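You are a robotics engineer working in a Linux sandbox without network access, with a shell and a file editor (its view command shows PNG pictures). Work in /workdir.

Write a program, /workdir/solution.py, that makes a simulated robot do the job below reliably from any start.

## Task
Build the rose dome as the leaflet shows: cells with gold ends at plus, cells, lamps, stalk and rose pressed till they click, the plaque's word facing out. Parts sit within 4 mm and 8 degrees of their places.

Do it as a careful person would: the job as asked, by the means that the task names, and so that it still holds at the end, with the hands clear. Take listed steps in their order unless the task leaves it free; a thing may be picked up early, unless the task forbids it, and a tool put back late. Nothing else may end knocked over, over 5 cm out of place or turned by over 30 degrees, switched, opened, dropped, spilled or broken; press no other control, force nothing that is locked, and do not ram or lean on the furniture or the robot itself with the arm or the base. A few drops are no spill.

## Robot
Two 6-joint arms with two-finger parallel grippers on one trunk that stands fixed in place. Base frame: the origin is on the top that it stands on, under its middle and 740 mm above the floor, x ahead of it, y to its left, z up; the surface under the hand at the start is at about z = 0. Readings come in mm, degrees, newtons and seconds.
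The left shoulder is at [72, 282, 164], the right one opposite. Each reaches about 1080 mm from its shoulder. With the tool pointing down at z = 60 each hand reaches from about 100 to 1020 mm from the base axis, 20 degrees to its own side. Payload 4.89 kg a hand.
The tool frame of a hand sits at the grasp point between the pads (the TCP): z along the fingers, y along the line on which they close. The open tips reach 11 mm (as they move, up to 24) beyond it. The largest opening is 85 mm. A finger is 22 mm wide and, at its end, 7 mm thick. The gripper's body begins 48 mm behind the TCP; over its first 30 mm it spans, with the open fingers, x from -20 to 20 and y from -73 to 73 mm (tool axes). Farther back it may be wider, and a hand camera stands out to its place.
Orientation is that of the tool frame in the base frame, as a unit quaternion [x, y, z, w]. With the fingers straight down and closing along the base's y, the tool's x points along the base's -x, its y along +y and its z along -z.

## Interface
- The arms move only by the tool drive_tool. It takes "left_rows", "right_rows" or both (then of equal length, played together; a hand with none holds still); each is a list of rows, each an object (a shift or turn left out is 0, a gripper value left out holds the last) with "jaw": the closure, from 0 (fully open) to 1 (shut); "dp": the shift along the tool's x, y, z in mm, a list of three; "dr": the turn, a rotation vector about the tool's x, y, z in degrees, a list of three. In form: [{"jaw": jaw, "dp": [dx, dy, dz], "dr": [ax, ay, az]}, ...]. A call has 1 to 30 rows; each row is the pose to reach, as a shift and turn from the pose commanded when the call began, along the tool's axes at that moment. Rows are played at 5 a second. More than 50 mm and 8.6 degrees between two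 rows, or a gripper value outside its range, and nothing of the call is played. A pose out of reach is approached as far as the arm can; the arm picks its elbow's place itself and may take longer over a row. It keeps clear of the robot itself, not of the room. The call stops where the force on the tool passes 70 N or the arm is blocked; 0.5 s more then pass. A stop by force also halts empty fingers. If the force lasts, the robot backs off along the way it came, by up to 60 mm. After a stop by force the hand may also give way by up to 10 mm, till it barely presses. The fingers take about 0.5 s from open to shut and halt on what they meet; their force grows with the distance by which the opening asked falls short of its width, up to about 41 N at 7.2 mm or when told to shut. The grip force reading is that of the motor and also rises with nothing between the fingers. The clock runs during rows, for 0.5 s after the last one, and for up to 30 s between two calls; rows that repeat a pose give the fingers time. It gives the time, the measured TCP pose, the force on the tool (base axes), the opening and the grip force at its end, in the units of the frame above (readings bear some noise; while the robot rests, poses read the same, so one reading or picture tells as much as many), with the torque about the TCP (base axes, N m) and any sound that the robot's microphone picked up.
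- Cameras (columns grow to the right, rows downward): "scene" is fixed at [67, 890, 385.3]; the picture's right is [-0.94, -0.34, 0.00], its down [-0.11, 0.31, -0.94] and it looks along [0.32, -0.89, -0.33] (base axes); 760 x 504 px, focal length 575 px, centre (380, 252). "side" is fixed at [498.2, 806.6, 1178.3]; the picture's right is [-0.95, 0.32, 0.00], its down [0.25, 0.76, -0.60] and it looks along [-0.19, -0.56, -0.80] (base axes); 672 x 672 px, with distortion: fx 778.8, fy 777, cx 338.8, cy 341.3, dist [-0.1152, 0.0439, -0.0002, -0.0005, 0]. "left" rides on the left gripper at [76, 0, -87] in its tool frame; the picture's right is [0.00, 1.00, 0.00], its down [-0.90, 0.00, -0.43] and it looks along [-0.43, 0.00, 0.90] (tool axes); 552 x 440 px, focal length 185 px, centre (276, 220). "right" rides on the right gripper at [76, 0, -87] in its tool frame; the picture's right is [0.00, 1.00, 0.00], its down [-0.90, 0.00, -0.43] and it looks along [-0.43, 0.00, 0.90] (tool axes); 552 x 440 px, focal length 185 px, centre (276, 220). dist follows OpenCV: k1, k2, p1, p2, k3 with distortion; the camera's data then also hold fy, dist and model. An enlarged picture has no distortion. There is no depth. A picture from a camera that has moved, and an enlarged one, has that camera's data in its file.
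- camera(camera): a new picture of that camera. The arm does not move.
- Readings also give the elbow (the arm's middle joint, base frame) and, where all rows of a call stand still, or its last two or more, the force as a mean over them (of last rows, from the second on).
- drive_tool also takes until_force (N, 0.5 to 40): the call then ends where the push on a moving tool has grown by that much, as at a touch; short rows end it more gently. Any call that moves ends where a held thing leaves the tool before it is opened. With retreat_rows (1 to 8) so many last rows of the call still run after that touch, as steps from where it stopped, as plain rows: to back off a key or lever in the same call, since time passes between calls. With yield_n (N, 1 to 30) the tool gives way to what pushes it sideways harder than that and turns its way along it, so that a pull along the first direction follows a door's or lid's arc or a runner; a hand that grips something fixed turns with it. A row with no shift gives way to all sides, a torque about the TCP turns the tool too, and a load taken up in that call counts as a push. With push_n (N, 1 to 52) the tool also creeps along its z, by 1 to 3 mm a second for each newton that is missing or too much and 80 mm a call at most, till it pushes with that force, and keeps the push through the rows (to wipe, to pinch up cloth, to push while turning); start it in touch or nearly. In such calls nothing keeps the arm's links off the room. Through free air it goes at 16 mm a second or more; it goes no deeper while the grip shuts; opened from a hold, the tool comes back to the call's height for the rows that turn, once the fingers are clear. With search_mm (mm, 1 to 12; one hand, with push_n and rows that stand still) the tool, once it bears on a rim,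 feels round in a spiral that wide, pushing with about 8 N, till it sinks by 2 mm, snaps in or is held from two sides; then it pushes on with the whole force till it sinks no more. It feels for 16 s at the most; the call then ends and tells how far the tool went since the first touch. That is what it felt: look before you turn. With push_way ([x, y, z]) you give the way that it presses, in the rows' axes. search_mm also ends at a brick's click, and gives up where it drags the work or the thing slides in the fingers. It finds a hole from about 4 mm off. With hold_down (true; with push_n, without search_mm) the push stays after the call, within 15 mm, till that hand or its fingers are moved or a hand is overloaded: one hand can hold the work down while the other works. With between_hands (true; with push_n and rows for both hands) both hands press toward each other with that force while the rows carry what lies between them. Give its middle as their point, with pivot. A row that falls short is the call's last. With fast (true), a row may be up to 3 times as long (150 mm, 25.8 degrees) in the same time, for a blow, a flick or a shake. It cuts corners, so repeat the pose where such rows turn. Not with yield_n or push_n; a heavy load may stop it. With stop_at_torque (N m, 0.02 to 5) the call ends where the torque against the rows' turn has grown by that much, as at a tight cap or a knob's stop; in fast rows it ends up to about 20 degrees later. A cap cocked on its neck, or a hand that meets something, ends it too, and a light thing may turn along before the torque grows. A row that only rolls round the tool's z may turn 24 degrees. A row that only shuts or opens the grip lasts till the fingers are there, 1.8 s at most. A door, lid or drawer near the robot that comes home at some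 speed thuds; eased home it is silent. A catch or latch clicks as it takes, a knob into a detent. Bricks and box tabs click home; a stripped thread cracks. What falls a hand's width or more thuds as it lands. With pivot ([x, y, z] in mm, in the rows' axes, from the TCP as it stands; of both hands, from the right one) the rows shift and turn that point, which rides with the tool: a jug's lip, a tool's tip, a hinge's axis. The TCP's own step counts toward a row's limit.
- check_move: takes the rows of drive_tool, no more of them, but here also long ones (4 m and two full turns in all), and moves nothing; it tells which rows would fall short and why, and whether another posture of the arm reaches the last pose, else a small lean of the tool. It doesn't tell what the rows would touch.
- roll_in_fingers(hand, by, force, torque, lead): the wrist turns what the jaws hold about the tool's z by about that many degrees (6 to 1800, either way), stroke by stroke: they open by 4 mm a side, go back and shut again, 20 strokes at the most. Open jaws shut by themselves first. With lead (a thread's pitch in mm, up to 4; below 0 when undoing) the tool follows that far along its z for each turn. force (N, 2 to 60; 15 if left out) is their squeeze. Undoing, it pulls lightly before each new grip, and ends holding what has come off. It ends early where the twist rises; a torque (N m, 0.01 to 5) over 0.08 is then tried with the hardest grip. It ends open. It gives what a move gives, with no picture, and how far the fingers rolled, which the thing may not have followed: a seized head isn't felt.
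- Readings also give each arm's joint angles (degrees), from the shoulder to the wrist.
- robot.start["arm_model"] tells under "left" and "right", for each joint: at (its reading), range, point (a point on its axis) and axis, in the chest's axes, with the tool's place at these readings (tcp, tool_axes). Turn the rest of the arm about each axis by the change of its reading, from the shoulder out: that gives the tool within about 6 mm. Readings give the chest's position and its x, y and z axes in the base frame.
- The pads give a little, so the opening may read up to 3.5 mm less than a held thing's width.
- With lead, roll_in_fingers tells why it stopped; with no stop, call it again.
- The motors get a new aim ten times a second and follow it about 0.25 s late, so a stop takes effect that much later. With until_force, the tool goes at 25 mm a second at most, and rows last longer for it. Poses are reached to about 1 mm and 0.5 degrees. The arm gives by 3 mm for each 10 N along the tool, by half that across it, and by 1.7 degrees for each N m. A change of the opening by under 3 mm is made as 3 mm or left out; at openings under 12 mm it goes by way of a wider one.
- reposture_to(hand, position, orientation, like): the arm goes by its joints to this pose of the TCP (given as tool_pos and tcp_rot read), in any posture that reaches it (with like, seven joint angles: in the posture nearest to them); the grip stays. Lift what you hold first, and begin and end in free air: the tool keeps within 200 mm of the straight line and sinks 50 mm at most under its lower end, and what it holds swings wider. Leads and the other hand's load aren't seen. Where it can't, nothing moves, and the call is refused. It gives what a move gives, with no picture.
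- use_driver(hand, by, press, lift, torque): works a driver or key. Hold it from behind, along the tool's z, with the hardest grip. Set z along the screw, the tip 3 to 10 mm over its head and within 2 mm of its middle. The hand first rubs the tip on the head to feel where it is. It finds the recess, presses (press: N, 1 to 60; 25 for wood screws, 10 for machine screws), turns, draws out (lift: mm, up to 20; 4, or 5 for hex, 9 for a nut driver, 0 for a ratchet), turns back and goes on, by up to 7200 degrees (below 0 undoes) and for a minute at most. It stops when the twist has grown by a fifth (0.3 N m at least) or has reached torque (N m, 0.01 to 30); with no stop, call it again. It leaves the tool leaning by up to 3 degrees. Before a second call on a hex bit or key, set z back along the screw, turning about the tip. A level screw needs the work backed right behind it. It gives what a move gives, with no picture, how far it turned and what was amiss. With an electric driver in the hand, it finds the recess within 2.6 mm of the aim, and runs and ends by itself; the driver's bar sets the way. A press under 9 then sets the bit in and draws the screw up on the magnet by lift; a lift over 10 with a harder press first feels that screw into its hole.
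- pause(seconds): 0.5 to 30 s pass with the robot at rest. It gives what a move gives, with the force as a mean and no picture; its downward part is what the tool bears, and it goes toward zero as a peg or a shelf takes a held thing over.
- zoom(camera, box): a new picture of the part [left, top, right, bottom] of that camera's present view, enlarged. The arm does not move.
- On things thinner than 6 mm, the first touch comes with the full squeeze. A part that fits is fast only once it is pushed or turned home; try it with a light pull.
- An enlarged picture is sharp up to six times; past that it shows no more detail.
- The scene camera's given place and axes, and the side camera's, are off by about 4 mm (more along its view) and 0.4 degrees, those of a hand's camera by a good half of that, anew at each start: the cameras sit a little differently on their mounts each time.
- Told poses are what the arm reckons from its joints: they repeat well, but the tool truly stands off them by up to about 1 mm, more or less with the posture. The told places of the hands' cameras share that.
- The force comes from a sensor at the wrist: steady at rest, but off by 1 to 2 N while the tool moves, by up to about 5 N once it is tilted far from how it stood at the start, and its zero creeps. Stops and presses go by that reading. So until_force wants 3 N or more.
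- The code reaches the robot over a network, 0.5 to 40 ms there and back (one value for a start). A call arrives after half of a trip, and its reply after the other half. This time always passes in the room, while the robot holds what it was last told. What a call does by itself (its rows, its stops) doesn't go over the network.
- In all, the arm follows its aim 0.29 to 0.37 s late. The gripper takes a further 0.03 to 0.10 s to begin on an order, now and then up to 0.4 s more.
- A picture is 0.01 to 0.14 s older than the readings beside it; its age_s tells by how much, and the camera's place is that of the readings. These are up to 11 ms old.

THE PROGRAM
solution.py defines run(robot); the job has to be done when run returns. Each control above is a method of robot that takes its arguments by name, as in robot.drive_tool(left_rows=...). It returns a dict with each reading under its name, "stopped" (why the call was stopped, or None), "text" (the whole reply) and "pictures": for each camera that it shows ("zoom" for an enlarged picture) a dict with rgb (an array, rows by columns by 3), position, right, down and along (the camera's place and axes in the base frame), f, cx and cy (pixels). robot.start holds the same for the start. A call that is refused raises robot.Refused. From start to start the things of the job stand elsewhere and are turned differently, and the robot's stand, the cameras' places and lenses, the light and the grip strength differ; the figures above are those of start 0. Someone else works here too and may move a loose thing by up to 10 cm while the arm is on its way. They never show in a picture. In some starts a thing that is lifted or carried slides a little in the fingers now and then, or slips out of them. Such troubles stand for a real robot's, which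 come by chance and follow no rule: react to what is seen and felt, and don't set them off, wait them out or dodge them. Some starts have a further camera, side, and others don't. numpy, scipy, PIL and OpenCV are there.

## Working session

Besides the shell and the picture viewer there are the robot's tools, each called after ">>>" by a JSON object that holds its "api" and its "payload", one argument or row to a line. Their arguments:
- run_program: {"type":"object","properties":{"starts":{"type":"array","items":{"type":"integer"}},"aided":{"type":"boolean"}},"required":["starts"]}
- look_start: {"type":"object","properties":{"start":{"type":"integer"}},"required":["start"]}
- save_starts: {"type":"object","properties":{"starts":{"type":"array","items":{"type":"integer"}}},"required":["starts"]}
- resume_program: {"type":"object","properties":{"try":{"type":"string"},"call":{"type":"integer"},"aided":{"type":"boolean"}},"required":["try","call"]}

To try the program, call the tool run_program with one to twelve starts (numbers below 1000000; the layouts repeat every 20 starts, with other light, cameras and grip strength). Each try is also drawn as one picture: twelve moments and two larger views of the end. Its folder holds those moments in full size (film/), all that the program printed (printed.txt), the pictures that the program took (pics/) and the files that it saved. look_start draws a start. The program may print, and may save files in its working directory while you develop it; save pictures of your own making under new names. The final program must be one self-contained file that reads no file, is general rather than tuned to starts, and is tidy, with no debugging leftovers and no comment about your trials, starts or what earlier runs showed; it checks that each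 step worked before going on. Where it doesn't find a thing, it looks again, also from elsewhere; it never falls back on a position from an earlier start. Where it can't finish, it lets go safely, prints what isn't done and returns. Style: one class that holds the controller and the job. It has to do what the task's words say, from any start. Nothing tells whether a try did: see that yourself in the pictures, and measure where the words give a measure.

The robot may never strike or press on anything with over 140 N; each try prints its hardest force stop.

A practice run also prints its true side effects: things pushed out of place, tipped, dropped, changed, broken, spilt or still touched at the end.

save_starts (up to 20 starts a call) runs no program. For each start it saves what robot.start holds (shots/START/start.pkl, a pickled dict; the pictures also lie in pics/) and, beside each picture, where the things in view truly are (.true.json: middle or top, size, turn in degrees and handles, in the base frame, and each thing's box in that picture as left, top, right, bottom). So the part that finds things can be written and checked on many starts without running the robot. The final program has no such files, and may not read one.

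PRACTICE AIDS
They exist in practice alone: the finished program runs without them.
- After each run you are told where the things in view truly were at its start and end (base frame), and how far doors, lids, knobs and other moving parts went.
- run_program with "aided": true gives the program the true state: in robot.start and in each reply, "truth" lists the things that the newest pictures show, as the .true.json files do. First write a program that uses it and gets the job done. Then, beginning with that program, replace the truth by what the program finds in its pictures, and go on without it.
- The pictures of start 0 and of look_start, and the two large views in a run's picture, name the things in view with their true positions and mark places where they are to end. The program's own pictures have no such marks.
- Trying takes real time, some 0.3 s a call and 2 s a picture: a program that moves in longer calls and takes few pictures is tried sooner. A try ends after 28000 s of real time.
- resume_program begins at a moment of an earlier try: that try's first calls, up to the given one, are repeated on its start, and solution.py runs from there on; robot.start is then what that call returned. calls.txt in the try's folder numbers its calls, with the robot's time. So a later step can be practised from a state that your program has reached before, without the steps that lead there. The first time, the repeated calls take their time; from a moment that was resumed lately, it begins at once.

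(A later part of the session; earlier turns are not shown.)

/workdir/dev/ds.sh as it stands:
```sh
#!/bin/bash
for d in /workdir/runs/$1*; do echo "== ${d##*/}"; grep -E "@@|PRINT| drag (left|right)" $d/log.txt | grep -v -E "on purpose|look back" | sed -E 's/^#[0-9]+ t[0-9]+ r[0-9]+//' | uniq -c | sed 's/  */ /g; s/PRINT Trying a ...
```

>>> {"api": "run_program", "payload": {
  "starts": [214,219,206,200,209,210,217,213],
  "aided": true
}}

```text
start 214: the program ran to its end; ended at 666 s after 430 calls; force stops 0; side effects: none; picture: runs/054_start214/film.png
truly, at the start (base frame, mm): dome base middle [334.0, -32.0, 15.0], turned -170.0 degrees; moss deck middle [462.0, 362.0, 17.0], turned 54.0 degrees; rose leaf collar middle [388.0, -238.0, 17.0], turned -16.0 degrees; brass plaque middle [182.0, -312.0, 22.0], turned -94.0 degrees; clear dome middle [430.0, -374.0, 86.0], turned 75.0 degrees; battery cell middle [205.0, 367.0, 15.0], turned -91.0 degrees; battery cell middle [203.0, 277.0, 15.0], turned -91.0 degrees; lamp plug middle [234.0, 207.0, 15.0], turned 4.0 degrees; lamp plug middle [242.0, 388.0, 15.0], turned 134.0 degrees; rose stalk middle [270.0, -203.0, 48.0], turned -94.0 degrees; velvet rose head middle [188.0, -154.0, 35.0], turned 142.0 degrees; rose dome leaflet middle [591.0, 8.0, 133.0], turned -90.0 degrees; rose dome trimmings board middle [290.0, -279.0, 11.0], turned -94.0 degrees; rose dome parts board middle [313.0, 319.0, 10.0], turned -91.0 degrees
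truly, at the end (base frame, mm): dome base middle [334.0, -32.0, 15.0], turned -170.0 degrees; moss deck middle [462.0, 362.0, 17.0], turned 54.0 degrees; rose leaf collar middle [388.0, -238.0, 17.0], turned -16.0 degrees; brass plaque middle [339.0, -296.0, 9.0], turned -1.0 degrees; clear dome middle [430.0, -374.0, 86.0], turned 75.0 degrees; battery cell middle [205.0, 367.0, 15.0], turned -91.0 degrees; battery cell middle [203.0, 277.0, 15.0], turned -91.0 degrees; lamp plug middle [234.0, 207.0, 15.0], turned 4.0 degrees; lamp plug middle [242.0, 388.0, 15.0], turned 134.0 degrees; rose stalk middle [270.0, -203.0, 48.0], turned -94.0 degrees; velvet rose head middle [188.0, -154.0, 35.0], turned 142.0 degrees

start 219: the program ran to its end; ended at 145 s after 96 calls; force stops 0; side effects: dome plaque is still touched; picture: runs/054_start219/film.png
truly, at the start (base frame, mm): dome base middle [208.0, 3.0, 15.0], turned -126.0 degrees; moss deck middle [413.0, 333.0, 17.0], turned 92.0 degrees; rose leaf collar middle [271.0, -340.0, 17.0], turned 63.0 degrees; brass plaque middle [211.0, -366.0, 22.0], turned -87.0 degrees; clear dome middle [399.0, -399.0, 88.0], turned -88.0 degrees; battery cell middle [187.0, 299.0, 15.0], turned -87.0 degrees; battery cell middle [192.0, 209.0, 15.0], turned -87.0 degrees; lamp plug middle [353.0, 178.0, 15.0], turned -40.0 degrees; lamp plug middle [234.0, 250.0, 15.0], turned -12.0 degrees; rose stalk middle [286.0, -247.0, 48.0], turned -87.0 degrees; velvet rose head middle [176.0, -221.0, 35.0], turned 67.0 degrees; rose dome leaflet middle [585.0, -45.0, 133.0], turned -90.0 degrees; rose dome trimmings board middle [314.0, -321.0, 11.0], turned -87.0 degrees; rose dome parts board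 middle [298.0, 260.0, 10.0], turned -87.0 degrees
truly, at the end (base frame, mm): dome base middle [208.0, 3.0, 15.0], turned -126.0 degrees; moss deck middle [413.0, 333.0, 17.0], turned 92.0 degrees; rose leaf collar middle [271.0, -340.0, 17.0], turned 63.0 degrees; brass plaque middle [210.0, -366.0, 62.0], turned -87.0 degrees; clear dome middle [399.0, -399.0, 88.0], turned -88.0 degrees; battery cell middle [187.0, 299.0, 15.0], turned -87.0 degrees; battery cell middle [192.0, 209.0, 15.0], turned -87.0 degrees; lamp plug middle [353.0, 178.0, 15.0], turned -40.0 degrees; lamp plug middle [234.0, 250.0, 15.0], turned -12.0 degrees; rose stalk middle [286.0, -247.0, 48.0], turned -87.0 degrees; velvet rose head middle [176.0, -221.0, 35.0], turned 67.0 degrees; rose dome trimmings board middle [314.0, -321.0, 11.0], turned -87.0 degrees

start 206: the program ran to its end; ended at 312 s after 231 calls; force stops 0; side effects: none; picture: runs/054_start206/film.png
truly, at the start (base frame, mm): dome base middle [290.0, -11.0, 15.0], turned 8.0 degrees; moss deck middle [396.0, 337.0, 17.0], turned -108.0 degrees; rose leaf collar middle [257.0, -466.0, 10.0], turned 164.0 degrees; brass plaque middle [214.0, -368.0, 22.0], turned -91.0 degrees; clear dome middle [445.0, -375.0, 88.0], turned 159.0 degrees; battery cell middle [210.0, 296.0, 15.0], turned -93.0 degrees; battery cell middle [205.0, 206.0, 15.0], turned -93.0 degrees; lamp plug middle [267.0, 144.0, 15.0], turned 51.0 degrees; lamp plug middle [287.0, 344.0, 15.0], turned 102.0 degrees; rose stalk middle [296.0, -255.0, 48.0], turned -91.0 degrees; velvet rose head middle [134.0, -238.0, 27.0], turned -105.0 degrees; rose dome leaflet middle [591.0, -42.0, 133.0], turned -89.0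 degrees; rose dome parts board middle [316.0, 246.0, 10.0], turned -93.0 degrees
truly, at the end (base frame, mm): dome base middle [290.0, -10.0, 15.0], turned 9.0 degrees; moss deck middle [396.0, 337.0, 17.0], turned -108.0 degrees; rose leaf collar middle [257.0, -466.0, 10.0], turned 164.0 degrees; brass plaque middle [300.0, -80.0, 20.0], turned 9.0 degrees; clear dome middle [446.0, -375.0, 88.0], turned 159.0 degrees; battery cell middle [210.0, 296.0, 15.0], turned -93.0 degrees; battery cell middle [205.0, 206.0, 15.0], turned -93.0 degrees; lamp plug middle [267.0, 144.0, 15.0], turned 51.0 degrees; lamp plug middle [287.0, 344.0, 15.0], turned 102.0 degrees; rose stalk middle [296.0, -255.0, 48.0], turned -91.0 degrees; velvet rose head middle [134.0, -238.0, 27.0], turned -105.0 degrees

start 200: the program ran to its end; ended at 547 s after 387 calls; force stops 0; side effects: none; picture: runs/054_start200/film.png
truly, at the start (base frame, mm): dome base middle [279.0, 19.0, 15.0], turned -63.0 degrees; moss deck middle [434.0, 261.0, 16.0], turned -2.0 degrees; rose leaf collar middle [355.0, -336.0, 17.0], turned -135.0 degrees; brass plaque middle [255.0, -270.0, 22.0], turned -90.0 degrees; clear dome middle [494.0, -249.0, 88.0], turned -31.0 degrees; battery cell middle [212.0, 399.0, 15.0], turned -81.0 degrees; battery cell middle [226.0, 310.0, 15.0], turned -81.0 degrees; lamp plug middle [342.0, 391.0, 15.0], turned 46.0 degrees; lamp plug middle [354.0, 335.0, 15.0], turned 91.0 degrees; rose stalk middle [335.0, -155.0, 48.0], turned -90.0 degrees; velvet rose head middle [224.0, -167.0, 35.0], turned 142.0 degrees; rose dome trimmings board middle [360.0, -230.0, 11.0], turned -90.0 degrees; rose dome leaflet middle [629.0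, 70.0, 133.0], turned -90.0 degrees; rose dome parts board middle [327.0, 371.0, 10.0], turned -81.0 degrees
truly, at the end (base frame, mm): dome base middle [279.0, 19.0, 15.0], turned -63.0 degrees; moss deck middle [434.0, 261.0, 16.0], turned -2.0 degrees; rose leaf collar middle [355.0, -335.0, 17.0], turned -135.0 degrees; brass plaque middle [280.0, -150.0, 9.0], turned -77.0 degrees; clear dome middle [494.0, -249.0, 88.0], turned -32.0 degrees; battery cell middle [212.0, 399.0, 15.0], turned -81.0 degrees; battery cell middle [226.0, 310.0, 15.0], turned -81.0 degrees; lamp plug middle [342.0, 391.0, 15.0], turned 46.0 degrees; lamp plug middle [354.0, 335.0, 15.0], turned 91.0 degrees; rose stalk middle [335.0, -154.0, 48.0], turned -90.0 degrees; velvet rose head middle [224.0, -166.0, 35.0], turned 142.0 degrees

start 209: the program ran to its end; ended at 633 s after 483 calls; force stops 0; side effects: none; picture: runs/054_start209/film.png
truly, at the start (base frame, mm): dome base middle [321.0, 94.0, 15.0], turned 178.0 degrees; moss deck middle [365.0, 374.0, 17.0], turned -173.0 degrees; rose leaf collar middle [437.0, -81.0, 17.0], turned -17.0 degrees; brass plaque middle [259.0, -220.0, 22.0], turned -90.0 degrees; clear dome middle [477.0, -195.0, 88.0], turned -12.0 degrees; battery cell middle [212.0, 407.0, 15.0], turned -81.0 degrees; battery cell middle [226.0, 318.0, 15.0], turned -81.0 degrees; lamp plug middle [483.0, 338.0, 15.0], turned 163.0 degrees; lamp plug middle [352.0, 266.0, 15.0], turned 48.0 degrees; rose stalk middle [339.0, -105.0, 48.0], turned -90.0 degrees; velvet rose head middle [95.0, -63.0, 27.0], turned 130.0 degrees; rose dome leaflet middle [635.0, 105.0, 133.0], turned -90.0 degrees; rose dome parts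 board middle [327.0, 379.0, 10.0], turned -81.0 degrees; rose dome trimmings board middle [364.0, -180.0, 11.0], turned -90.0 degrees
truly, at the end (base frame, mm): dome base middle [321.0, 94.0, 15.0], turned 178.0 degrees; moss deck middle [365.0, 374.0, 17.0], turned -173.0 degrees; rose leaf collar middle [437.0, -81.0, 17.0], turned -17.0 degrees; brass plaque middle [420.0, 234.0, 1.0], turned 0.0 degrees; clear dome middle [477.0, -195.0, 88.0], turned -12.0 degrees; battery cell middle [212.0, 407.0, 15.0], turned -81.0 degrees; battery cell middle [226.0, 318.0, 15.0], turned -81.0 degrees; lamp plug middle [483.0, 338.0, 15.0], turned 163.0 degrees; lamp plug middle [352.0, 266.0, 15.0], turned 48.0 degrees; rose stalk middle [339.0, -105.0, 48.0], turned -90.0 degrees; velvet rose head middle [95.0, -63.0, 27.0], turned 130.0 degrees

start 210: the program ran to its end; ended at 372 s after 277 calls; force stops 0; side effects: none; picture: runs/054_start210/film.png
truly, at the start (base frame, mm): dome base middle [267.0, 10.0, 15.0], turned -80.0 degrees; moss deck middle [388.0, 341.0, 17.0], turned -166.0 degrees; rose leaf collar middle [285.0, -397.0, 17.0], turned -177.0 degrees; brass plaque middle [230.0, -305.0, 22.0], turned -102.0 degrees; clear dome middle [429.0, -292.0, 88.0], turned 5.0 degrees; battery cell middle [211.0, 339.0, 15.0], turned -91.0 degrees; battery cell middle [209.0, 249.0, 15.0], turned -91.0 degrees; lamp plug middle [392.0, 257.0, 15.0], turned 72.0 degrees; lamp plug middle [329.0, 248.0, 15.0], turned -71.0 degrees; rose stalk middle [332.0, -209.0, 48.0], turned -102.0 degrees; velvet rose head middle [122.0, -194.0, 27.0], turned 147.0 degrees; rose dome leaflet middle [631.0, 34.0, 133.0], turned -89.0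 degrees; rose dome trimmings board middle [341.0, -288.0, 11.0], turned -102.0 degrees; rose dome parts board middle [319.0, 292.0, 10.0], turned -91.0 degrees
truly, at the end (base frame, mm): dome base middle [267.0, 10.0, 15.0], turned -80.0 degrees; moss deck middle [388.0, 341.0, 17.0], turned -166.0 degrees; rose leaf collar middle [285.0, -398.0, 17.0], turned -177.0 degrees; brass plaque middle [195.0, -2.0, 20.0], turned -80.0 degrees; clear dome middle [429.0, -292.0, 88.0], turned 5.0 degrees; battery cell middle [211.0, 339.0, 15.0], turned -91.0 degrees; battery cell middle [209.0, 249.0, 15.0], turned -91.0 degrees; lamp plug middle [392.0, 257.0, 15.0], turned 72.0 degrees; lamp plug middle [329.0, 248.0, 15.0], turned -71.0 degrees; rose stalk middle [332.0, -209.0, 48.0], turned -102.0 degrees; velvet rose head middle [122.0, -194.0, 27.0], turned 147.0 degrees

start 217: the program ran to its end; ended at 547 s after 378 calls; force stops 0; side effects: none; picture: runs/054_start217/film.png
truly, at the start (base frame, mm): dome base middle [320.0, 58.0, 15.0], turned 37.0 degrees; moss deck middle [388.0, 254.0, 17.0], turned 95.0 degrees; rose leaf collar middle [317.0, -357.0, 15.0], turned 105.0 degrees; brass plaque middle [255.0, -270.0, 22.0], turned -90.0 degrees; clear dome middle [457.0, -247.0, 88.0], turned 85.0 degrees; battery cell middle [248.0, 412.0, 15.0], turned -97.0 degrees; battery cell middle [237.0, 323.0, 15.0], turned -97.0 degrees; lamp plug middle [390.0, 361.0, 15.0], turned -122.0 degrees; lamp plug middle [281.0, 405.0, 15.0], turned -129.0 degrees; rose stalk middle [335.0, -155.0, 48.0], turned -90.0 degrees; velvet rose head middle [166.0, -188.0, 27.0], turned 20.0 degrees; rose dome leaflet middle [637.0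, 19.0, 133.0], turned -90.0 degrees; rose dome trimmings board middle [360.0, -230.0, 11.0], turned -90.0 degrees; rose dome parts board middle [350.0, 354.0, 10.0], turned -97.0 degrees
truly, at the end (base frame, mm): dome base middle [319.0, 58.0, 15.0], turned 38.0 degrees; moss deck middle [388.0, 254.0, 17.0], turned 95.0 degrees; rose leaf collar middle [335.0, -385.0, 9.0], turned 72.0 degrees; brass plaque middle [364.0, 2.0, 20.0], turned 38.0 degrees; clear dome middle [474.0, -260.0, 88.0], turned 87.0 degrees; battery cell middle [248.0, 412.0, 15.0], turned -97.0 degrees; battery cell middle [237.0, 323.0, 15.0], turned -97.0 degrees; lamp plug middle [390.0, 361.0, 15.0], turned -122.0 degrees; lamp plug middle [281.0, 405.0, 15.0], turned -129.0 degrees; rose stalk middle [348.0, -173.0, 48.0], turned -97.0 degrees; velvet rose head middle [166.0, -188.0, 27.0], turned 20.0 degrees

start 213: the program ran to its end; ended at 246 s after 175 calls; force stops 0; side effects: none; picture: runs/054_start213/film.png
truly, at the start (base frame, mm): dome base middle [280.0, 36.0, 15.0], turned 120.0 degrees; moss deck middle [456.0, 380.0, 17.0], turned 68.0 degrees; rose leaf collar middle [327.0, -395.0, 17.0], turned 127.0 degrees; brass plaque middle [262.0, -316.0, 22.0], turned -90.0 degrees; clear dome middle [443.0, -356.0, 88.0], turned 179.0 degrees; battery cell middle [251.0, 335.0, 15.0], turned -90.0 degrees; battery cell middle [251.0, 245.0, 15.0], turned -90.0 degrees; lamp plug middle [281.0, 282.0, 15.0], turned -166.0 degrees; lamp plug middle [427.0, 202.0, 15.0], turned 110.0 degrees; rose stalk middle [343.0, -201.0, 48.0], turned -90.0 degrees; velvet rose head middle [162.0, -191.0, 27.0], turned -141.0 degrees; rose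 dome leaflet middle [635.0, 3.0, 133.0], turned -91.0 degrees; rose dome trimmings board middle [368.0, -276.0, 11.0], turned -90.0 degrees; rose dome parts board middle [360.0, 290.0, 10.0], turned -90.0 degrees
truly, at the end (base frame, mm): dome base middle [279.0, 36.0, 15.0], turned 119.0 degrees; moss deck middle [456.0, 380.0, 17.0], turned 68.0 degrees; rose leaf collar middle [327.0, -395.0, 17.0], turned 127.0 degrees; brass plaque middle [341.0, 71.0, 20.0], turned 119.0 degrees; clear dome middle [443.0, -356.0, 88.0], turned 179.0 degrees; battery cell middle [251.0, 335.0, 15.0], turned -90.0 degrees; battery cell middle [251.0, 245.0, 15.0], turned -90.0 degrees; lamp plug middle [281.0, 282.0, 15.0], turned -166.0 degrees; lamp plug middle [427.0, 202.0, 15.0], turned 110.0 degrees; rose stalk middle [344.0, -201.0, 48.0], turned -95.0 degrees; velvet rose head middle [162.0, -191.0, 27.0], turned -141.0 degrees
```

```bash
cd /workdir; for s in 214 219 206 200 209 210 217 213; do echo "=== $s"; grep -v -E "^    (#|check)|^  -> [a-z]+\[|update_things" runs/054_start$s/log.txt | awk '/pick right/{f=1} f' | grep -E "@@|PRINT|set_down|drag|pick plaque|check_grip|Error|rror|-> price" | grep -v "on purpose" | sed -E 's/moved \[[^]]*\] \[[^]]*\]//; s/ +/ /g; s/^#[0-9]+ t[0-9]+ r[0-9]+//' | uniq -c | cut -c5-130 | head -34; done
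```

```text
=== 214
  1  #68 pick plaque sup 0.93 [ 182.5 -311.4 22. ] err [ 0.5 0.6 -0. ] tilt 0.2/0 dyaw 0.0
  1  @@ DROP carry plaque ['[83. 62. 1.] r104 tilt 90']
  2  drag right plaque
  1  -> price 4.3 tilt 45
  1  #188 pick plaque sup 0.96 [206.8 -56.9 2.1] err [0.8 0.1 1.1] tilt 89.7/90 dyaw -0.2
  1  set_down right 
  1  -> price 3.4 open 14 tilt 20 az 150
  1  -> price 16.2 tilt 45
  1  #222 pick plaque sup 0.96 [ 333.1 -313.4 10.1] err [0.1 0.6 1.1] tilt 90.0/90 dyaw -0.2
  1  set_down right 
  1  -> price 5.3 tilt 35
  1  -> price 15.2 tilt 34
  1  #257 pick plaque sup 0.94 [ 340.5 -295.6 10.3] err [0.5 0.4 1.3] tilt 90.7/90 dyaw 0.3
  1  set_down right 
  1  -> price 17.1 tilt 36
  1  #288 pick plaque sup 0.94 [ 340.6 -295. 9.9] err [0.6 1. 0.9] tilt 89.5/90 dyaw 0.2
  1  set_down right 
  1  -> price 16.3 tilt 35
  1  #319 pick plaque sup 0.96 [ 340.1 -295.5 10.1] err [0.1 0.5 1.1] tilt 89.7/90 dyaw 0.0
  1  set_down right 
  1  -> price 15.4 tilt 35
  1  #350 pick plaque sup 0.96 [ 339.7 -293.8 10.3] err [0.7 1.2 1.3] tilt 89.6/90 dyaw -0.1
  1  set_down right 
  1  -> price 15.9 tilt 35
  1  #381 pick plaque sup 0.98 [ 339.9 -295.6 10.1] err [-0.1 0.4 1.1] tilt 89.7/90 dyaw -0.1
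  1  set_down right 
  1  -> price 15.8 tilt 35
  1  #412 pick plaque sup 0.96 [ 340.3 -295.2 10.2] err [0.3 0.8 1.2] tilt 90.3/90 dyaw 0.3
  1  set_down right 
  1  @@ FAILED the plaque could not be fitted
  1  @@ left plaque ['[ 39.7 247. 9. ] r250 tilt 90']
  1  @@ END [ 39.7 247. 9. ] tilt 90 dyaw 169.27
  1  PRINT Not fitted: cell, cell, deck, lamp, lamp, stalk, collar, rose, plaque, dome
=== 219
  1  #67 pick plaque sup 0.88 [ 210.4 -364. 25.5] err [-0.6 2. 3.5] tilt 0.3/0 dyaw -0.4
  1  PRINT Trying again: the right hand was stopped: out of reach
  1  -> price 5.1 open 14 tilt 44 az 92
  1  #92 pick plaque sup 0.93 [ 210.1 -364.5 23.3] err [-0.9 1.5 1.3] tilt 0.1/0 dyaw 0.0
  1  try: _co(self, step); log(" @@ ok", step.kind.name)
  1 AttributeError: 'NoneType' object has no attribute 'poses'
  1  PRINT lf.hover(hand, seat)
=== 206
  1  #70 pick plaque sup 0.98 [ 213.4 -368.2 21.7] err [-0.6 -0.2 -0.3] tilt 0.0/0 dyaw 0.3
  1  PRINT Trying again: the right hand was stopped: out of reach
  1  -> price 5.0 open 14 tilt 28 az 89
  1  #98 pick plaque sup 0.96 [ 214. -368.1 21.6] err [ 0. -0.1 -0.4] tilt 0.2/0 dyaw -0.2
  1  @@ DROP carry plaque ['[ -56. -258.9 16. ] r265 tilt 58']
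  1  -> price 7.8 tilt 5
  1  #168 pick plaque sup 0.78 [ 269.9 -261.7 15.4] err [ 0.9 0.3 -0.6] tilt 59.6/58 dyaw 0.1
  1  set_down right 
  1  -> price 5.3 tilt 45
  1  -> price 7.6 open 62 tilt 46 az 90
  1  #204 pick plaque sup 0.95 [ 380.5 -265.5 9.9] err [ 0.5 -0.5 0.9] tilt 91.1/90 dyaw 0.2
  1  #216 check_grip plaque sup 0.79 [300.2 -81.8 49.6] err [ 0.2 -0.8 -0.4] tilt 2.5/3 dyaw 0.1
  1  @@ ok plaque
  1  @@ END [ -1.2 -84.9 20. ] tilt 6 dyaw 0.25
  1  PRINT Not fitted: cell, cell, deck, lamp, lamp, stalk, collar, rose, dome
=== 200
  1  #74 pick plaque sup 0.89 [ 255.2 -269.6 22.2] err [0.2 0.4 0.2] tilt 0.0/0 dyaw -0.0
  1  @@ DROP carry plaque ['[154. -93.1 9. ] r180 tilt 90']
  1  PRINT Trying again: the plaque is not where it seemed to be
  9  drag right plaque
  1  @@ FAILED the plaque could not be fitted
  1  @@ left plaque ['[150.4 -91.3 9. ] r176 tilt 90']
  1  @@ END [150.4 -91.3 9. ] tilt 90 dyaw -14.3
  1  PRINT Not fitted: cell, cell, deck, lamp, lamp, stalk, collar, rose, plaque, dome
=== 209
  1  #69 pick plaque sup 0.72 [ 258.6 -220.5 21.9] err [-0.4 -0.5 -0.1] tilt 0.0/0 dyaw -0.3
  1  @@ DROP carry plaque ['[-44.3 69.8 14. ] r83 tilt 179', '[-45.3 69.7 14. ] r83 tilt 179', '[-45.3 69.7 14. ] r83 tilt 180
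  1  -> price 15.1 tilt 45
  1  #123 pick plaque sup 0.95 [362.9 9.4 14. ] err [-0.1 0.4 0. ] tilt 179.5/180 dyaw 0.1
  1  set_down left 
  1  -> price 5.3 tilt 35
  1  PRINT Trying again: the plaque is not where it seemed to be
  1  -> price 6.4 tilt 36
  1  #219 pick plaque sup 0.99 [420.6 214.2 1.1] err [0.6 0.2 0.1] tilt 90.9/90 dyaw 0.0
  1  set_down left 
  1  -> price 3.2 open 14 tilt 20 az -0
  1  -> price 5.0 tilt 44
  1  #256 pick plaque sup 0.96 [420. 204.3 1.5] err [0. 0.3 0.5] tilt 89.1/90 dyaw -0.1
  1  set_down left 
  1  -> price 3.2 open 14 tilt 20 az -0
  1  -> price 4.9 tilt 35
  1  #292 pick plaque sup 1.0 [419.7 204.5 1.3] err [0.7 0.5 0.3] tilt 89.8/90 dyaw 179.8
  1  set_down left 
  1  -> price 3.2 open 14 tilt 20 az -0
  1  !! set_down the left hand was stopped: stopped in row 9 (left hand): the held thing left the tool; the commanded pose is 
  1  PRINT Trying again: the left hand was stopped: stopped in row 9 (left hand): the held thing left the tool; the commanded 
  1  -> price 3.8 tilt 44
  1  #325 pick plaque sup 0.97 [405.1 199.1 1.9] err [0.1 0.1 0.9] tilt 89.0/90 dyaw -0.2
  1  set_down left 
  1  -> price 3.2 open 14 tilt 20 az -0
  1  -> price 4.5 tilt 34
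  1  #361 pick plaque sup 0.99 [420.8 204.9 1.2] err [0.8 0.9 0.2] tilt 89.2/90 dyaw 179.8
  1  set_down left 
  1  -> price 3.2 open 14 tilt 20 az -0
  1  !! set_down the left hand was stopped: stopped in row 9 (left hand): the held thing left the tool; the commanded pose is 
  1  PRINT Trying again: the left hand was stopped: stopped in row 9 (left hand): the held thing left the tool; the commanded 
  1  -> price 4.7 tilt 44
  1  #394 pick plaque sup 0.97 [412.2 192.7 1.8] err [0.2 0.7 0.8] tilt 89.1/90 dyaw -0.4
  1  set_down left 
=== 210
  1  #74 pick plaque sup 0.93 [ 229.5 -305.1 22. ] err [-0.5 -0.1 -0. ] tilt 0.2/0 dyaw -0.1
  1  @@ DROP carry plaque ['[187.5 -33.7 9. ] r191 tilt 90']
  1  PRINT Trying again: the plaque is not where it seemed to be
  1  -> price 10.9 tilt 36
  1  #183 pick plaque sup 0.93 [ 278.8 -177.4 10.4] err [ 0.8 -0.4 1.4] tilt 89.4/90 dyaw 0.4
  1  set_down left 
  1  -> price 5.1 tilt 35
  1  -> price 7.4 open 62 tilt 55 az 90
  1  #232 pick plaque sup 0.98 [379.1 94.3 1.8] err [-1.9 0.3 0.8] tilt 89.9/90 dyaw 0.3
  1  #244 check_grip plaque sup 0.87 [196.5 0.1 49.9] err [-1.5 1.1 0.9] tilt 3.7/0 dyaw -0.3
  1  @@ ok plaque
  1  @@ END [ 1. -86.8 20.5] tilt 6 dyaw 0.48
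  1  PRINT Not fitted: cell, cell, deck, lamp, lamp, stalk, collar, rose, dome
=== 217
  1  #74 pick plaque sup 0.95 [ 254.9 -269.9 21.6] err [-0.1 0.1 -0.4] tilt 0.1/0 dyaw -0.2
  1  @@ DROP carry plaque ['[-145.2 -172.6 9. ] r226 tilt 90']
  1  -> price 11.0 tilt 36
  1  #151 pick plaque sup 0.99 [ 297.9 -157.2 9.7] err [-1.1 0.8 0.7] tilt 89.3/90 dyaw -0.5
  1  set_down left 
  1  -> price 5.2 tilt 35
  1  !! set_down the left hand was stopped: stopped in row 4 (left hand): the held thing left the tool; the commanded pose is 
  1  PRINT Trying again: the left hand was stopped: stopped in row 4 (left hand): the held thing left the tool; the commanded 
  1  -> price 11.5 tilt 36
  1  #199 pick plaque sup 0.95 [ 278.1 -170.6 9.6] err [-0.9 0.4 0.6] tilt 89.5/90 dyaw -0.5
  1  PRINT Trying again: the fingers did not close on the plaque
  1  -> price 11.2 tilt 35
  1  #234 pick plaque sup 0.9 [ 293.7 -170.4 9.5] err [-1.3 0.6 0.5] tilt 89.6/90 dyaw -0.1
  1  set_down left 
  1  -> price 5.2 tilt 35
  1  !! set_down the left hand was stopped: stopped in row 4 (left hand): the held thing left the tool; the commanded pose is 
  1  PRINT Trying again: the left hand was stopped: stopped in row 4 (left hand): the held thing left the tool; the commanded 
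  1  -> price 8.9 tilt 32
  1  #280 pick plaque sup 0.94 [ 269.5 -170.8 15. ] err [-1.5 0.2 1. ] tilt 94.3/96 dyaw -0.5
  1  set_down left 
  1  -> price 5.2 tilt 35
  1  -> price 5.7 open 62 tilt 47 az 89
  1  #320 pick plaque sup 0.96 [421. 136.6 2.2] err [-0. 0.6 1.2] tilt 92.0/90 dyaw 0.6
  1  #332 check_grip plaque sup 0.81 [361.7 -1.7 50.4] err [ 0.7 -0.7 0.4] tilt 3.0/1 dyaw -0.5
  1  #365 check_grip plaque sup 0.77 [360.6 2.1 45.8] err [ 0.6 -0.9 0.8] tilt 3.3/0 dyaw -0.6
  1  @@ ok plaque
  1  @@ END [ 1.2 -86.3 20.1] tilt 2 dyaw 0.39
  1  PRINT Not fitted: cell, cell, deck, lamp, lamp, stalk, collar, rose, dome
=== 213
  1  #73 pick plaque sup 0.93 [ 262.1 -315.5 22.1] err [0.1 0.5 0.1] tilt 0.1/0 dyaw -0.1
  1  @@ DROP carry plaque ['[-221.6 34.1 17. ] r224 tilt 50']
  1  -> price 3.1 open 62 tilt 6 az 90
  1  #149 pick plaque sup 0.69 [ 347.4 -179.9 17.6] err [-0.6 0.1 0.6] tilt 51.0/50 dyaw -0.5
  1  #161 check_grip plaque sup 0.99 [342.2 72. 49.7] err [-0.8 -0. 0.7] tilt 3.2/3 dyaw 0.1
  1  @@ ok plaque
  1  @@ END [ 0.2 -85.1 19.9] tilt 3 dyaw -0.17
  1  PRINT Not fitted: cell, cell, deck, lamp, lamp, stalk, collar, rose, dome
```

```bash
cd /workdir; for s in 219 206; do echo "=== $s"; awk '/fetch plaque/{f=1} f' runs/054_start$s/log.txt | grep -v -E "update_things|^  -> [a-z]+\[" | cut -c1-175 | head -$((s==219?44:22)); done
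```

```text
=== 219
#44 t70 r57 fetch plaque
  #58 examine plaque sup 0.89 moved [ 4.1 -1.   3.6] [ 0.4 -2.7 -0.2] [ 210.9 -363.6   25.3] err [-0.1  2.4  3.3] tilt 2.3/0 dyaw 179.2
  #58 examine plaque sup 0.89 moved [-0.1  0.   0. ] [0.  0.4 0. ] [ 210.9 -363.4   25.4] err [-0.1  2.6  3.4] tilt 2.1/0 dyaw 179.3
  #61 read_word plaque sup 0.9 moved [-1.4 -1.1 -1.4] [ 0.2  0.7 -0.8] [ 212.1 -364.7   23.9] err [1.1 1.3 1.9] tilt 1.8/0 dyaw 178.5
  #61 read_word plaque sup 0.9 moved [-2.3  0.1 -2.8] [-0.1  2.2  0.3] [ 210.8 -365.2   22.5] err [-0.2  0.8  0.5] tilt 0.9/0 dyaw 179.6
#61 t92 r71 direct_grasp right plaque  
  -> price 4.4 open 14 tilt 28 az 92
#63 t92 r72 pick right plaque plaque
    #65 r [ 215.4 -338.5  102.2] F [ 1.8 -0.3 -0.3] w 14.5 0.0  
    #66 r [ 209.9 -330.4   97.6] F [ 1.7  0.2 -0.6] w 14.5 0.0  
  #67 pick plaque sup 0.88 moved [ 0.9 -0.2  0.1] [0.3 0.  0.4] [ 210.4 -364.    25.5] err [-0.6  2.   3.5] tilt 0.3/0 dyaw -0.4
    #68 r [ 208.5 -344.2   73.2] F [ 2.   0.2 -0.7] w 14.5 0.0  
    #69 r [ 210.  -350.8   61.1] F [ 1.9  0.  -0.1] w 14.5 0.1  
  !! pick the right hand was stopped: out of reach
  !! fetch the right hand was stopped: out of reach
  PRINT Trying again: the right hand was stopped: out of reach
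#69 t106 r79 recover plaque
#71 t109 r81 fetch plaque
  #83 examine plaque sup 0.96 moved [ 2.1 -0.9  1.5] [-0.1 -1.4 -0.1] [ 210.7 -364.9   23.3] err [-0.3  1.1  1.3] tilt 2.5/0 dyaw 179.4
  #83 examine plaque sup 0.96 moved [0. 0. 0.] [ 0.  -0.1 -0. ] [ 210.7 -364.9   23.3] err [-0.3  1.1  1.3] tilt 2.6/0 dyaw 179.4
  #86 read_word plaque sup 0.96 moved [-0.5 -0.4 -0.6] [-0.   1.2 -0.7] [ 211.1 -365.    22.7] err [0.1 1.  0.7] tilt 1.4/0 dyaw 178.7
  #86 read_word plaque sup 0.94 moved [-0.9  0.1 -1.1] [0.  2.5 0. ] [ 210.6 -365.2   22.2] err [-0.4  0.8  0.2] tilt 0.7/0 dyaw 179.4
#86 t127 r94 direct_grasp right plaque  
  -> price 5.1 open 14 tilt 44 az 92
#88 t127 r94 pick right plaque plaque
    #90 r [ 216.  -329.4   93.7] F [ 2.8  0.  -0.6] w 13.5 0.0  
    #91 r [ 208.9 -316.7   86.3] F [ 3.6  0.1 -1.6] w 13.5 0.1  
  #92 pick plaque sup 0.93 moved [ 0.2 -0.4  0. ] [ 0.1 -0.   0.7] [ 210.1 -364.5   23.3] err [-0.9  1.5  1.3] tilt 0.1/0 dyaw 0.0
    #93 r [ 208.4 -335.2   67. ] F [ 3.2  0.6 -1.2] w 13.5 0.1  
    #94 r [ 209.5 -347.7   53. ] F [ 3.2  0.6 -0.7] w 13.5 0.1  
    #95 r [ 209.5 -347.7   53.1] F [ 3.3  0.8 -0.2] w 2.0 35.1  
    #96 r [ 208.6 -348.    93.2] F [ 2.9  0.3 -1.5] w 2.0 35.2  
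#96 t145 r106 insert right 
Traceback (most recent call last):
  File "solution.py", line 1680, in run
    try: b.build()
         ~~~~~~~^^
  File "solution.py", line 1561, in build
    self.carry_out(step)
    ~~~~~~~~~~~~~~^^^^^^
  File "solution.py", line 1741, in _only
    _c2(self, step)
    ~~~^^^^^^^^^^^^
  File "solution.py", line 1712, in _c
=== 206
#45 t72 r56 fetch plaque
  #62 examine plaque sup 0.82 moved [1.  0.1 0. ] [ 0.5 -2.7 -0. ] [ 213.6 -368.1   21.7] err [-0.4 -0.1 -0.3] tilt 1.1/0 dyaw -180.0
  #62 examine plaque sup 0.82 moved [-0.   0.  -0.1] [ 0.2  0.1 -0.1] [ 213.5 -368.1   21.7] err [-0.5 -0.1 -0.3] tilt 1.1/0 dyaw 0.0
  #65 read_word plaque sup 1.0 moved [ 0.2 -0.2  0.2] [-0.2  0.2 -0. ] [ 213.7 -367.9   21.9] err [-0.3  0.1 -0.1] tilt 0.9/0 dyaw -180.0
  #65 read_word plaque sup 0.88 moved [ 0.1 -0.   0.1] [0.1 0.2 0.1] [ 213.6 -368.    21.8] err [-0.4  0.  -0.2] tilt 1.1/0 dyaw -179.9
#65 t95 r72 direct_grasp right plaque  
  -> price 4.7 open 14 tilt 28 az -91
#67 t95 r73 pick right plaque plaque
    #69 r [ 214. -336.   93.] F [ 0.8 -1.5  0.7] w 14.1 0.0  
  #70 pick plaque sup 0.98 moved [0.1 0.1 0. ] [0.  0.  0.3] [ 213.4 -368.2   21.7] err [-0.6 -0.2 -0.3] tilt 0.0/0 dyaw 0.3
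    #71 r [ 213.6 -347.9   70.1] F [ 0.6 -1.   0.5] w 14.1 0.1  
    #72 r [ 213.4 -355.3   56.4] F [ 0.  -1.2  0.3] w 14.1 0.0  
  !! pick the right hand was stopped: out of reach
  !! fetch the right hand was stopped: out of reach
  PRINT Trying again: the right hand was stopped: out of reach
#72 t104 r77 recover plaque
#74 t108 r79 fetch plaque
  #89 examine plaque sup 0.91 moved [ 1.2  0.  -0.3] [ 0.3 -2.7 -0.1] [ 213.4 -368.1   21.4] err [-0.6 -0.1 -0.6] tilt 0.9/0 dyaw 179.9
  #89 examine plaque sup 0.9 moved [-0. -0. -0.] [-0.  0.  0.] [ 213.4 -368.1   21.4] err [-0.6 -0.1 -0.6] tilt 1.0/0 dyaw 179.9
  #92 read_word plaque sup 1.0 moved [-0.1 -0.3  0.2] [-0.2  0.2  0.1] [ 213.7 -368.1   21.6] err [-0.3 -0.1 -0.4] tilt 0.7/0 dyaw 180.0
  #92 read_word plaque sup 0.92 moved [-0.1 -0.  -0. ] [-0.2  0.1  0. ] [ 213.4 -368.1   21.4] err [-0.6 -0.1 -0.6] tilt 0.8/0 dyaw 179.9
#92 t128 r93 direct_grasp right plaque  
```

```bash
cd /workdir; awk '/^#14[0-9].* pick/{f=1} f' runs/054_start217/log.txt | grep -v -E "update_things|^  -> [a-z]+\[|examine|read_word|direct_grasp|laying_grasp|check:" | cut -c1-165 | head -44
```

```text
#147 t201 r146 pick left plaque plaque
    #149 l [ 270.3 -121.2  128.5] F [-0.9  0.   0.9] w 62.3 0.0  
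    #150 l [ 259.3 -161.8   66.3] F [-1.7  0.   0.8] w 62.3 0.1  
  #151 pick plaque sup 0.99 moved [-0.8 -0.6 -0.6] [ 0.   0.2 -0. ] [ 297.9 -157.2    9.7] err [-1.1  0.8  0.7] tilt 89.3/90 dyaw -0.5
    #152 l [ 273.6 -160.1   43.9] F [-1.6  0.1  0.9] w 62.3 0.0  
    #153 l [ 284.4 -158.    30. ] F [-1.6  0.1  0.7] w 62.3 0.0  
    #154 l [ 284.2 -158.    30.4] F [-0.9 -0.6  3.2] w 49.9 27.6  
    #155 l [ 284.2 -157.8   70.1] F [-1.3 -0.1  0.5] w 49.9 27.8  
#155 t217 r160 set_down left 
  -> price 5.2 tilt 35
    #159 l [ 297.1 -143.2  142. ] F [-1.2 -0.5  0.6] w 0.0 22.2  stopped in row 4 (left hand): the held thing left the tool; the commanded pose is now the measured o
  !! set_down the left hand was stopped: stopped in row 4 (left hand): the held thing left the tool; the commanded pose is now the measured one
  !! fetch the left hand was stopped: stopped in row 4 (left hand): the held thing left the tool; the commanded pose is now the measured one
  PRINT Trying again: the left hand was stopped: stopped in row 4 (left hand): the held thing left the tool; the commanded pose is n
#159 t225 r178 recover plaque
#161 t228 r179 fetch plaque
  -> price 11.5 tilt 36
#193 t275 r215 pick left plaque plaque
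    #195 r [ 249.9 -199.8  650. ] F [ 0.5 -0.1 -1.1] w 85.1 0.0  
    #197 l [ 249.8 -173.9   88.5] F [-1.   0.2  1. ] w 62.1 0.0  
    #198 l [ 244.1 -189.4   65.8] F [-0.8  0.3  1.1] w 62.1 0.0  
  #199 pick plaque sup 0.95 moved [-1.1 -0.8 -0.8] [ 0.   0.3 -0. ] [ 278.1 -170.6    9.6] err [-0.9  0.4  0.6] tilt 89.5/90 dyaw -0.5
    #200 l [ 257.2 -181.1   44.5] F [-1.3  0.2  0.9] w 62.1 0.1  
    #201 l [ 265.2 -177.1   29.3] F [-0.9 -0.2  1.5] w 62.1 0.0  
    #202 l [ 264.6 -178.1   32.5] F [-3.   1.8 10.1] w 4.4 24.4  
  !! pick the fingers did not close on the plaque
  !! fetch the fingers did not close on the plaque
  PRINT Trying again: the fingers did not close on the plaque
#202 t290 r225 recover plaque
#204 t294 r230 fetch plaque
  -> price 11.2 tilt 35
#228 t329 r256 pick left plaque plaque
    #230 r [ 249.6 -199.4  650. ] F [ 0.3  0.1 -1.1] w 85.1 0.0  
    #232 l [ 268.  -134.2  128.8] F [-1.5  0.1  1.2] w 62.3 0.0  
    #233 l [ 255.9 -175.8   65.6] F [-1.3  0.4  1.3] w 62.3 0.0  
  #234 pick plaque sup 0.9 moved [-0.6 -0.6 -1.1] [ 0.   0.2 -0. ] [ 293.7 -170.4    9.5] err [-1.3  0.6  0.5] tilt 89.6/90 dyaw -0.1
    #235 l [ 270.4 -174.1   44.6] F [-1.3 -0.2  1. ] w 62.3 0.0  
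    #236 l [ 279.9 -171.3   29. ] F [-1.7 -0.1  0.8] w 62.3 0.0  
    #237 l [ 280.1 -172.6   30.4] F [-1.5  0.8  3.7] w 49.7 27.8  
    #238 l [ 279.8 -171.9   69.4] F [-1.2 -0.4 -0.1] w 49.7 27.8  
#238 t347 r270 set_down left 
  -> price 5.2 tilt 35
    #242 l [ 302.2 -147.2  112. ] F [-1.2 -0.3  0.5] w 0.0 22.9  stopped in row 4 (left hand): the held thing left the tool; the commanded pose is now the measured o
  !! set_down the left hand was stopped: stopped in row 4 (left hand): the held thing left the tool; the commanded pose is now the measured one
```

```bash
cd /workdir; sed -n '70,73p' runs/054_start206/calls.txt | cut -c1-400; grep -n -E "^  -> [a-z]+\[" runs/054_start217/log.txt | grep -o -E "^[0-9]+:|stalk\[[^]]*\]|dome\[[^]]*\]" | paste -sd' ' | sed 's/ \([0-9]*:\)/\n\1/g' | uniq -f1 | head -20; awk '/^#2[67][0-9].* pick/{f=1} f' runs/054_start217/log.txt | grep -v -E "update_things|^  -> [a-z]+\[|examine|read_word|direct_grasp|laying_grasp|check:" | cut -c1-165 | head -14; grep -n "fetch plaque" runs/054_start217/log.txt
```

```text
70 99.5 s zoom
71 101.5 s drive_tool
72 104.1 s drive_tool
73 105.7 s drive_tool
4: stalk[248 414  34]
6: dome[ 455 -247  161] stalk[ 333 -153   34]
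13: dome[ 457 -247  160] stalk[ 336 -154   44]
42: dome[ 457 -247  160] stalk[ 335 -154   34]
49: dome[ 457 -247  160] stalk[ 336 -154   44]
111: dome[ 471 -257  159] stalk[ 346 -169   44]
146: dome[ 474 -259  159] stalk[ 348 -173   34]
#274 t395 r314 pick left plaque plaque
    #276 r [ 249.7 -200.1  650.1] F [-0.2 -0.4 -1. ] w 85.1 0.1  
    #278 l [ 246.1 -142.9  116.9] F [-1.  -0.5  1.1] w 62.3 0.0  
    #279 l [ 234.7 -171.7   73.7] F [-1.  -0.1  0.9] w 62.3 0.0  
  #280 pick plaque sup 0.94 moved [-1.  -0.7 -0.7] [-0.   0.2  0. ] [ 269.5 -170.8   15. ] err [-1.5  0.2  1. ] tilt 94.3/96 dyaw -0.5
    #281 l [ 247.8 -170.8   51.2] F [-1.4 -0.3  0.9] w 62.3 0.0  
    #282 l [ 257.  -170.7   35.8] F [-1.5 -0.3  1. ] w 62.3 0.1  
    #283 l [ 257.  -170.7   35.8] F [-1.7 -0.1  0.7] w 49.9 28.0  
    #284 l [ 256.9 -170.9   75.6] F [-1.  -0.3 -0.2] w 49.9 28.0  
#284 t413 r326 set_down left 
  -> price 5.2 tilt 35
    #290 l [420.  121.3  22.5] F [1.  1.3 2.3] w 49.9 27.7  TOUCH
#290 t427 r349 let_go left 
    #291 l [420.  121.3  22.5] F [1.1 1.2 1.9] w 49.9 28.5  
11:#44 t70 r54 fetch plaque
38:#88 t125 r92 fetch plaque
47:#126 t172 r122 fetch plaque
79:#161 t228 r179 fetch plaque
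109:#204 t294 r230 fetch plaque
142:#244 t358 r287 fetch plaque
175:#293 t432 r353 fetch plaque
```

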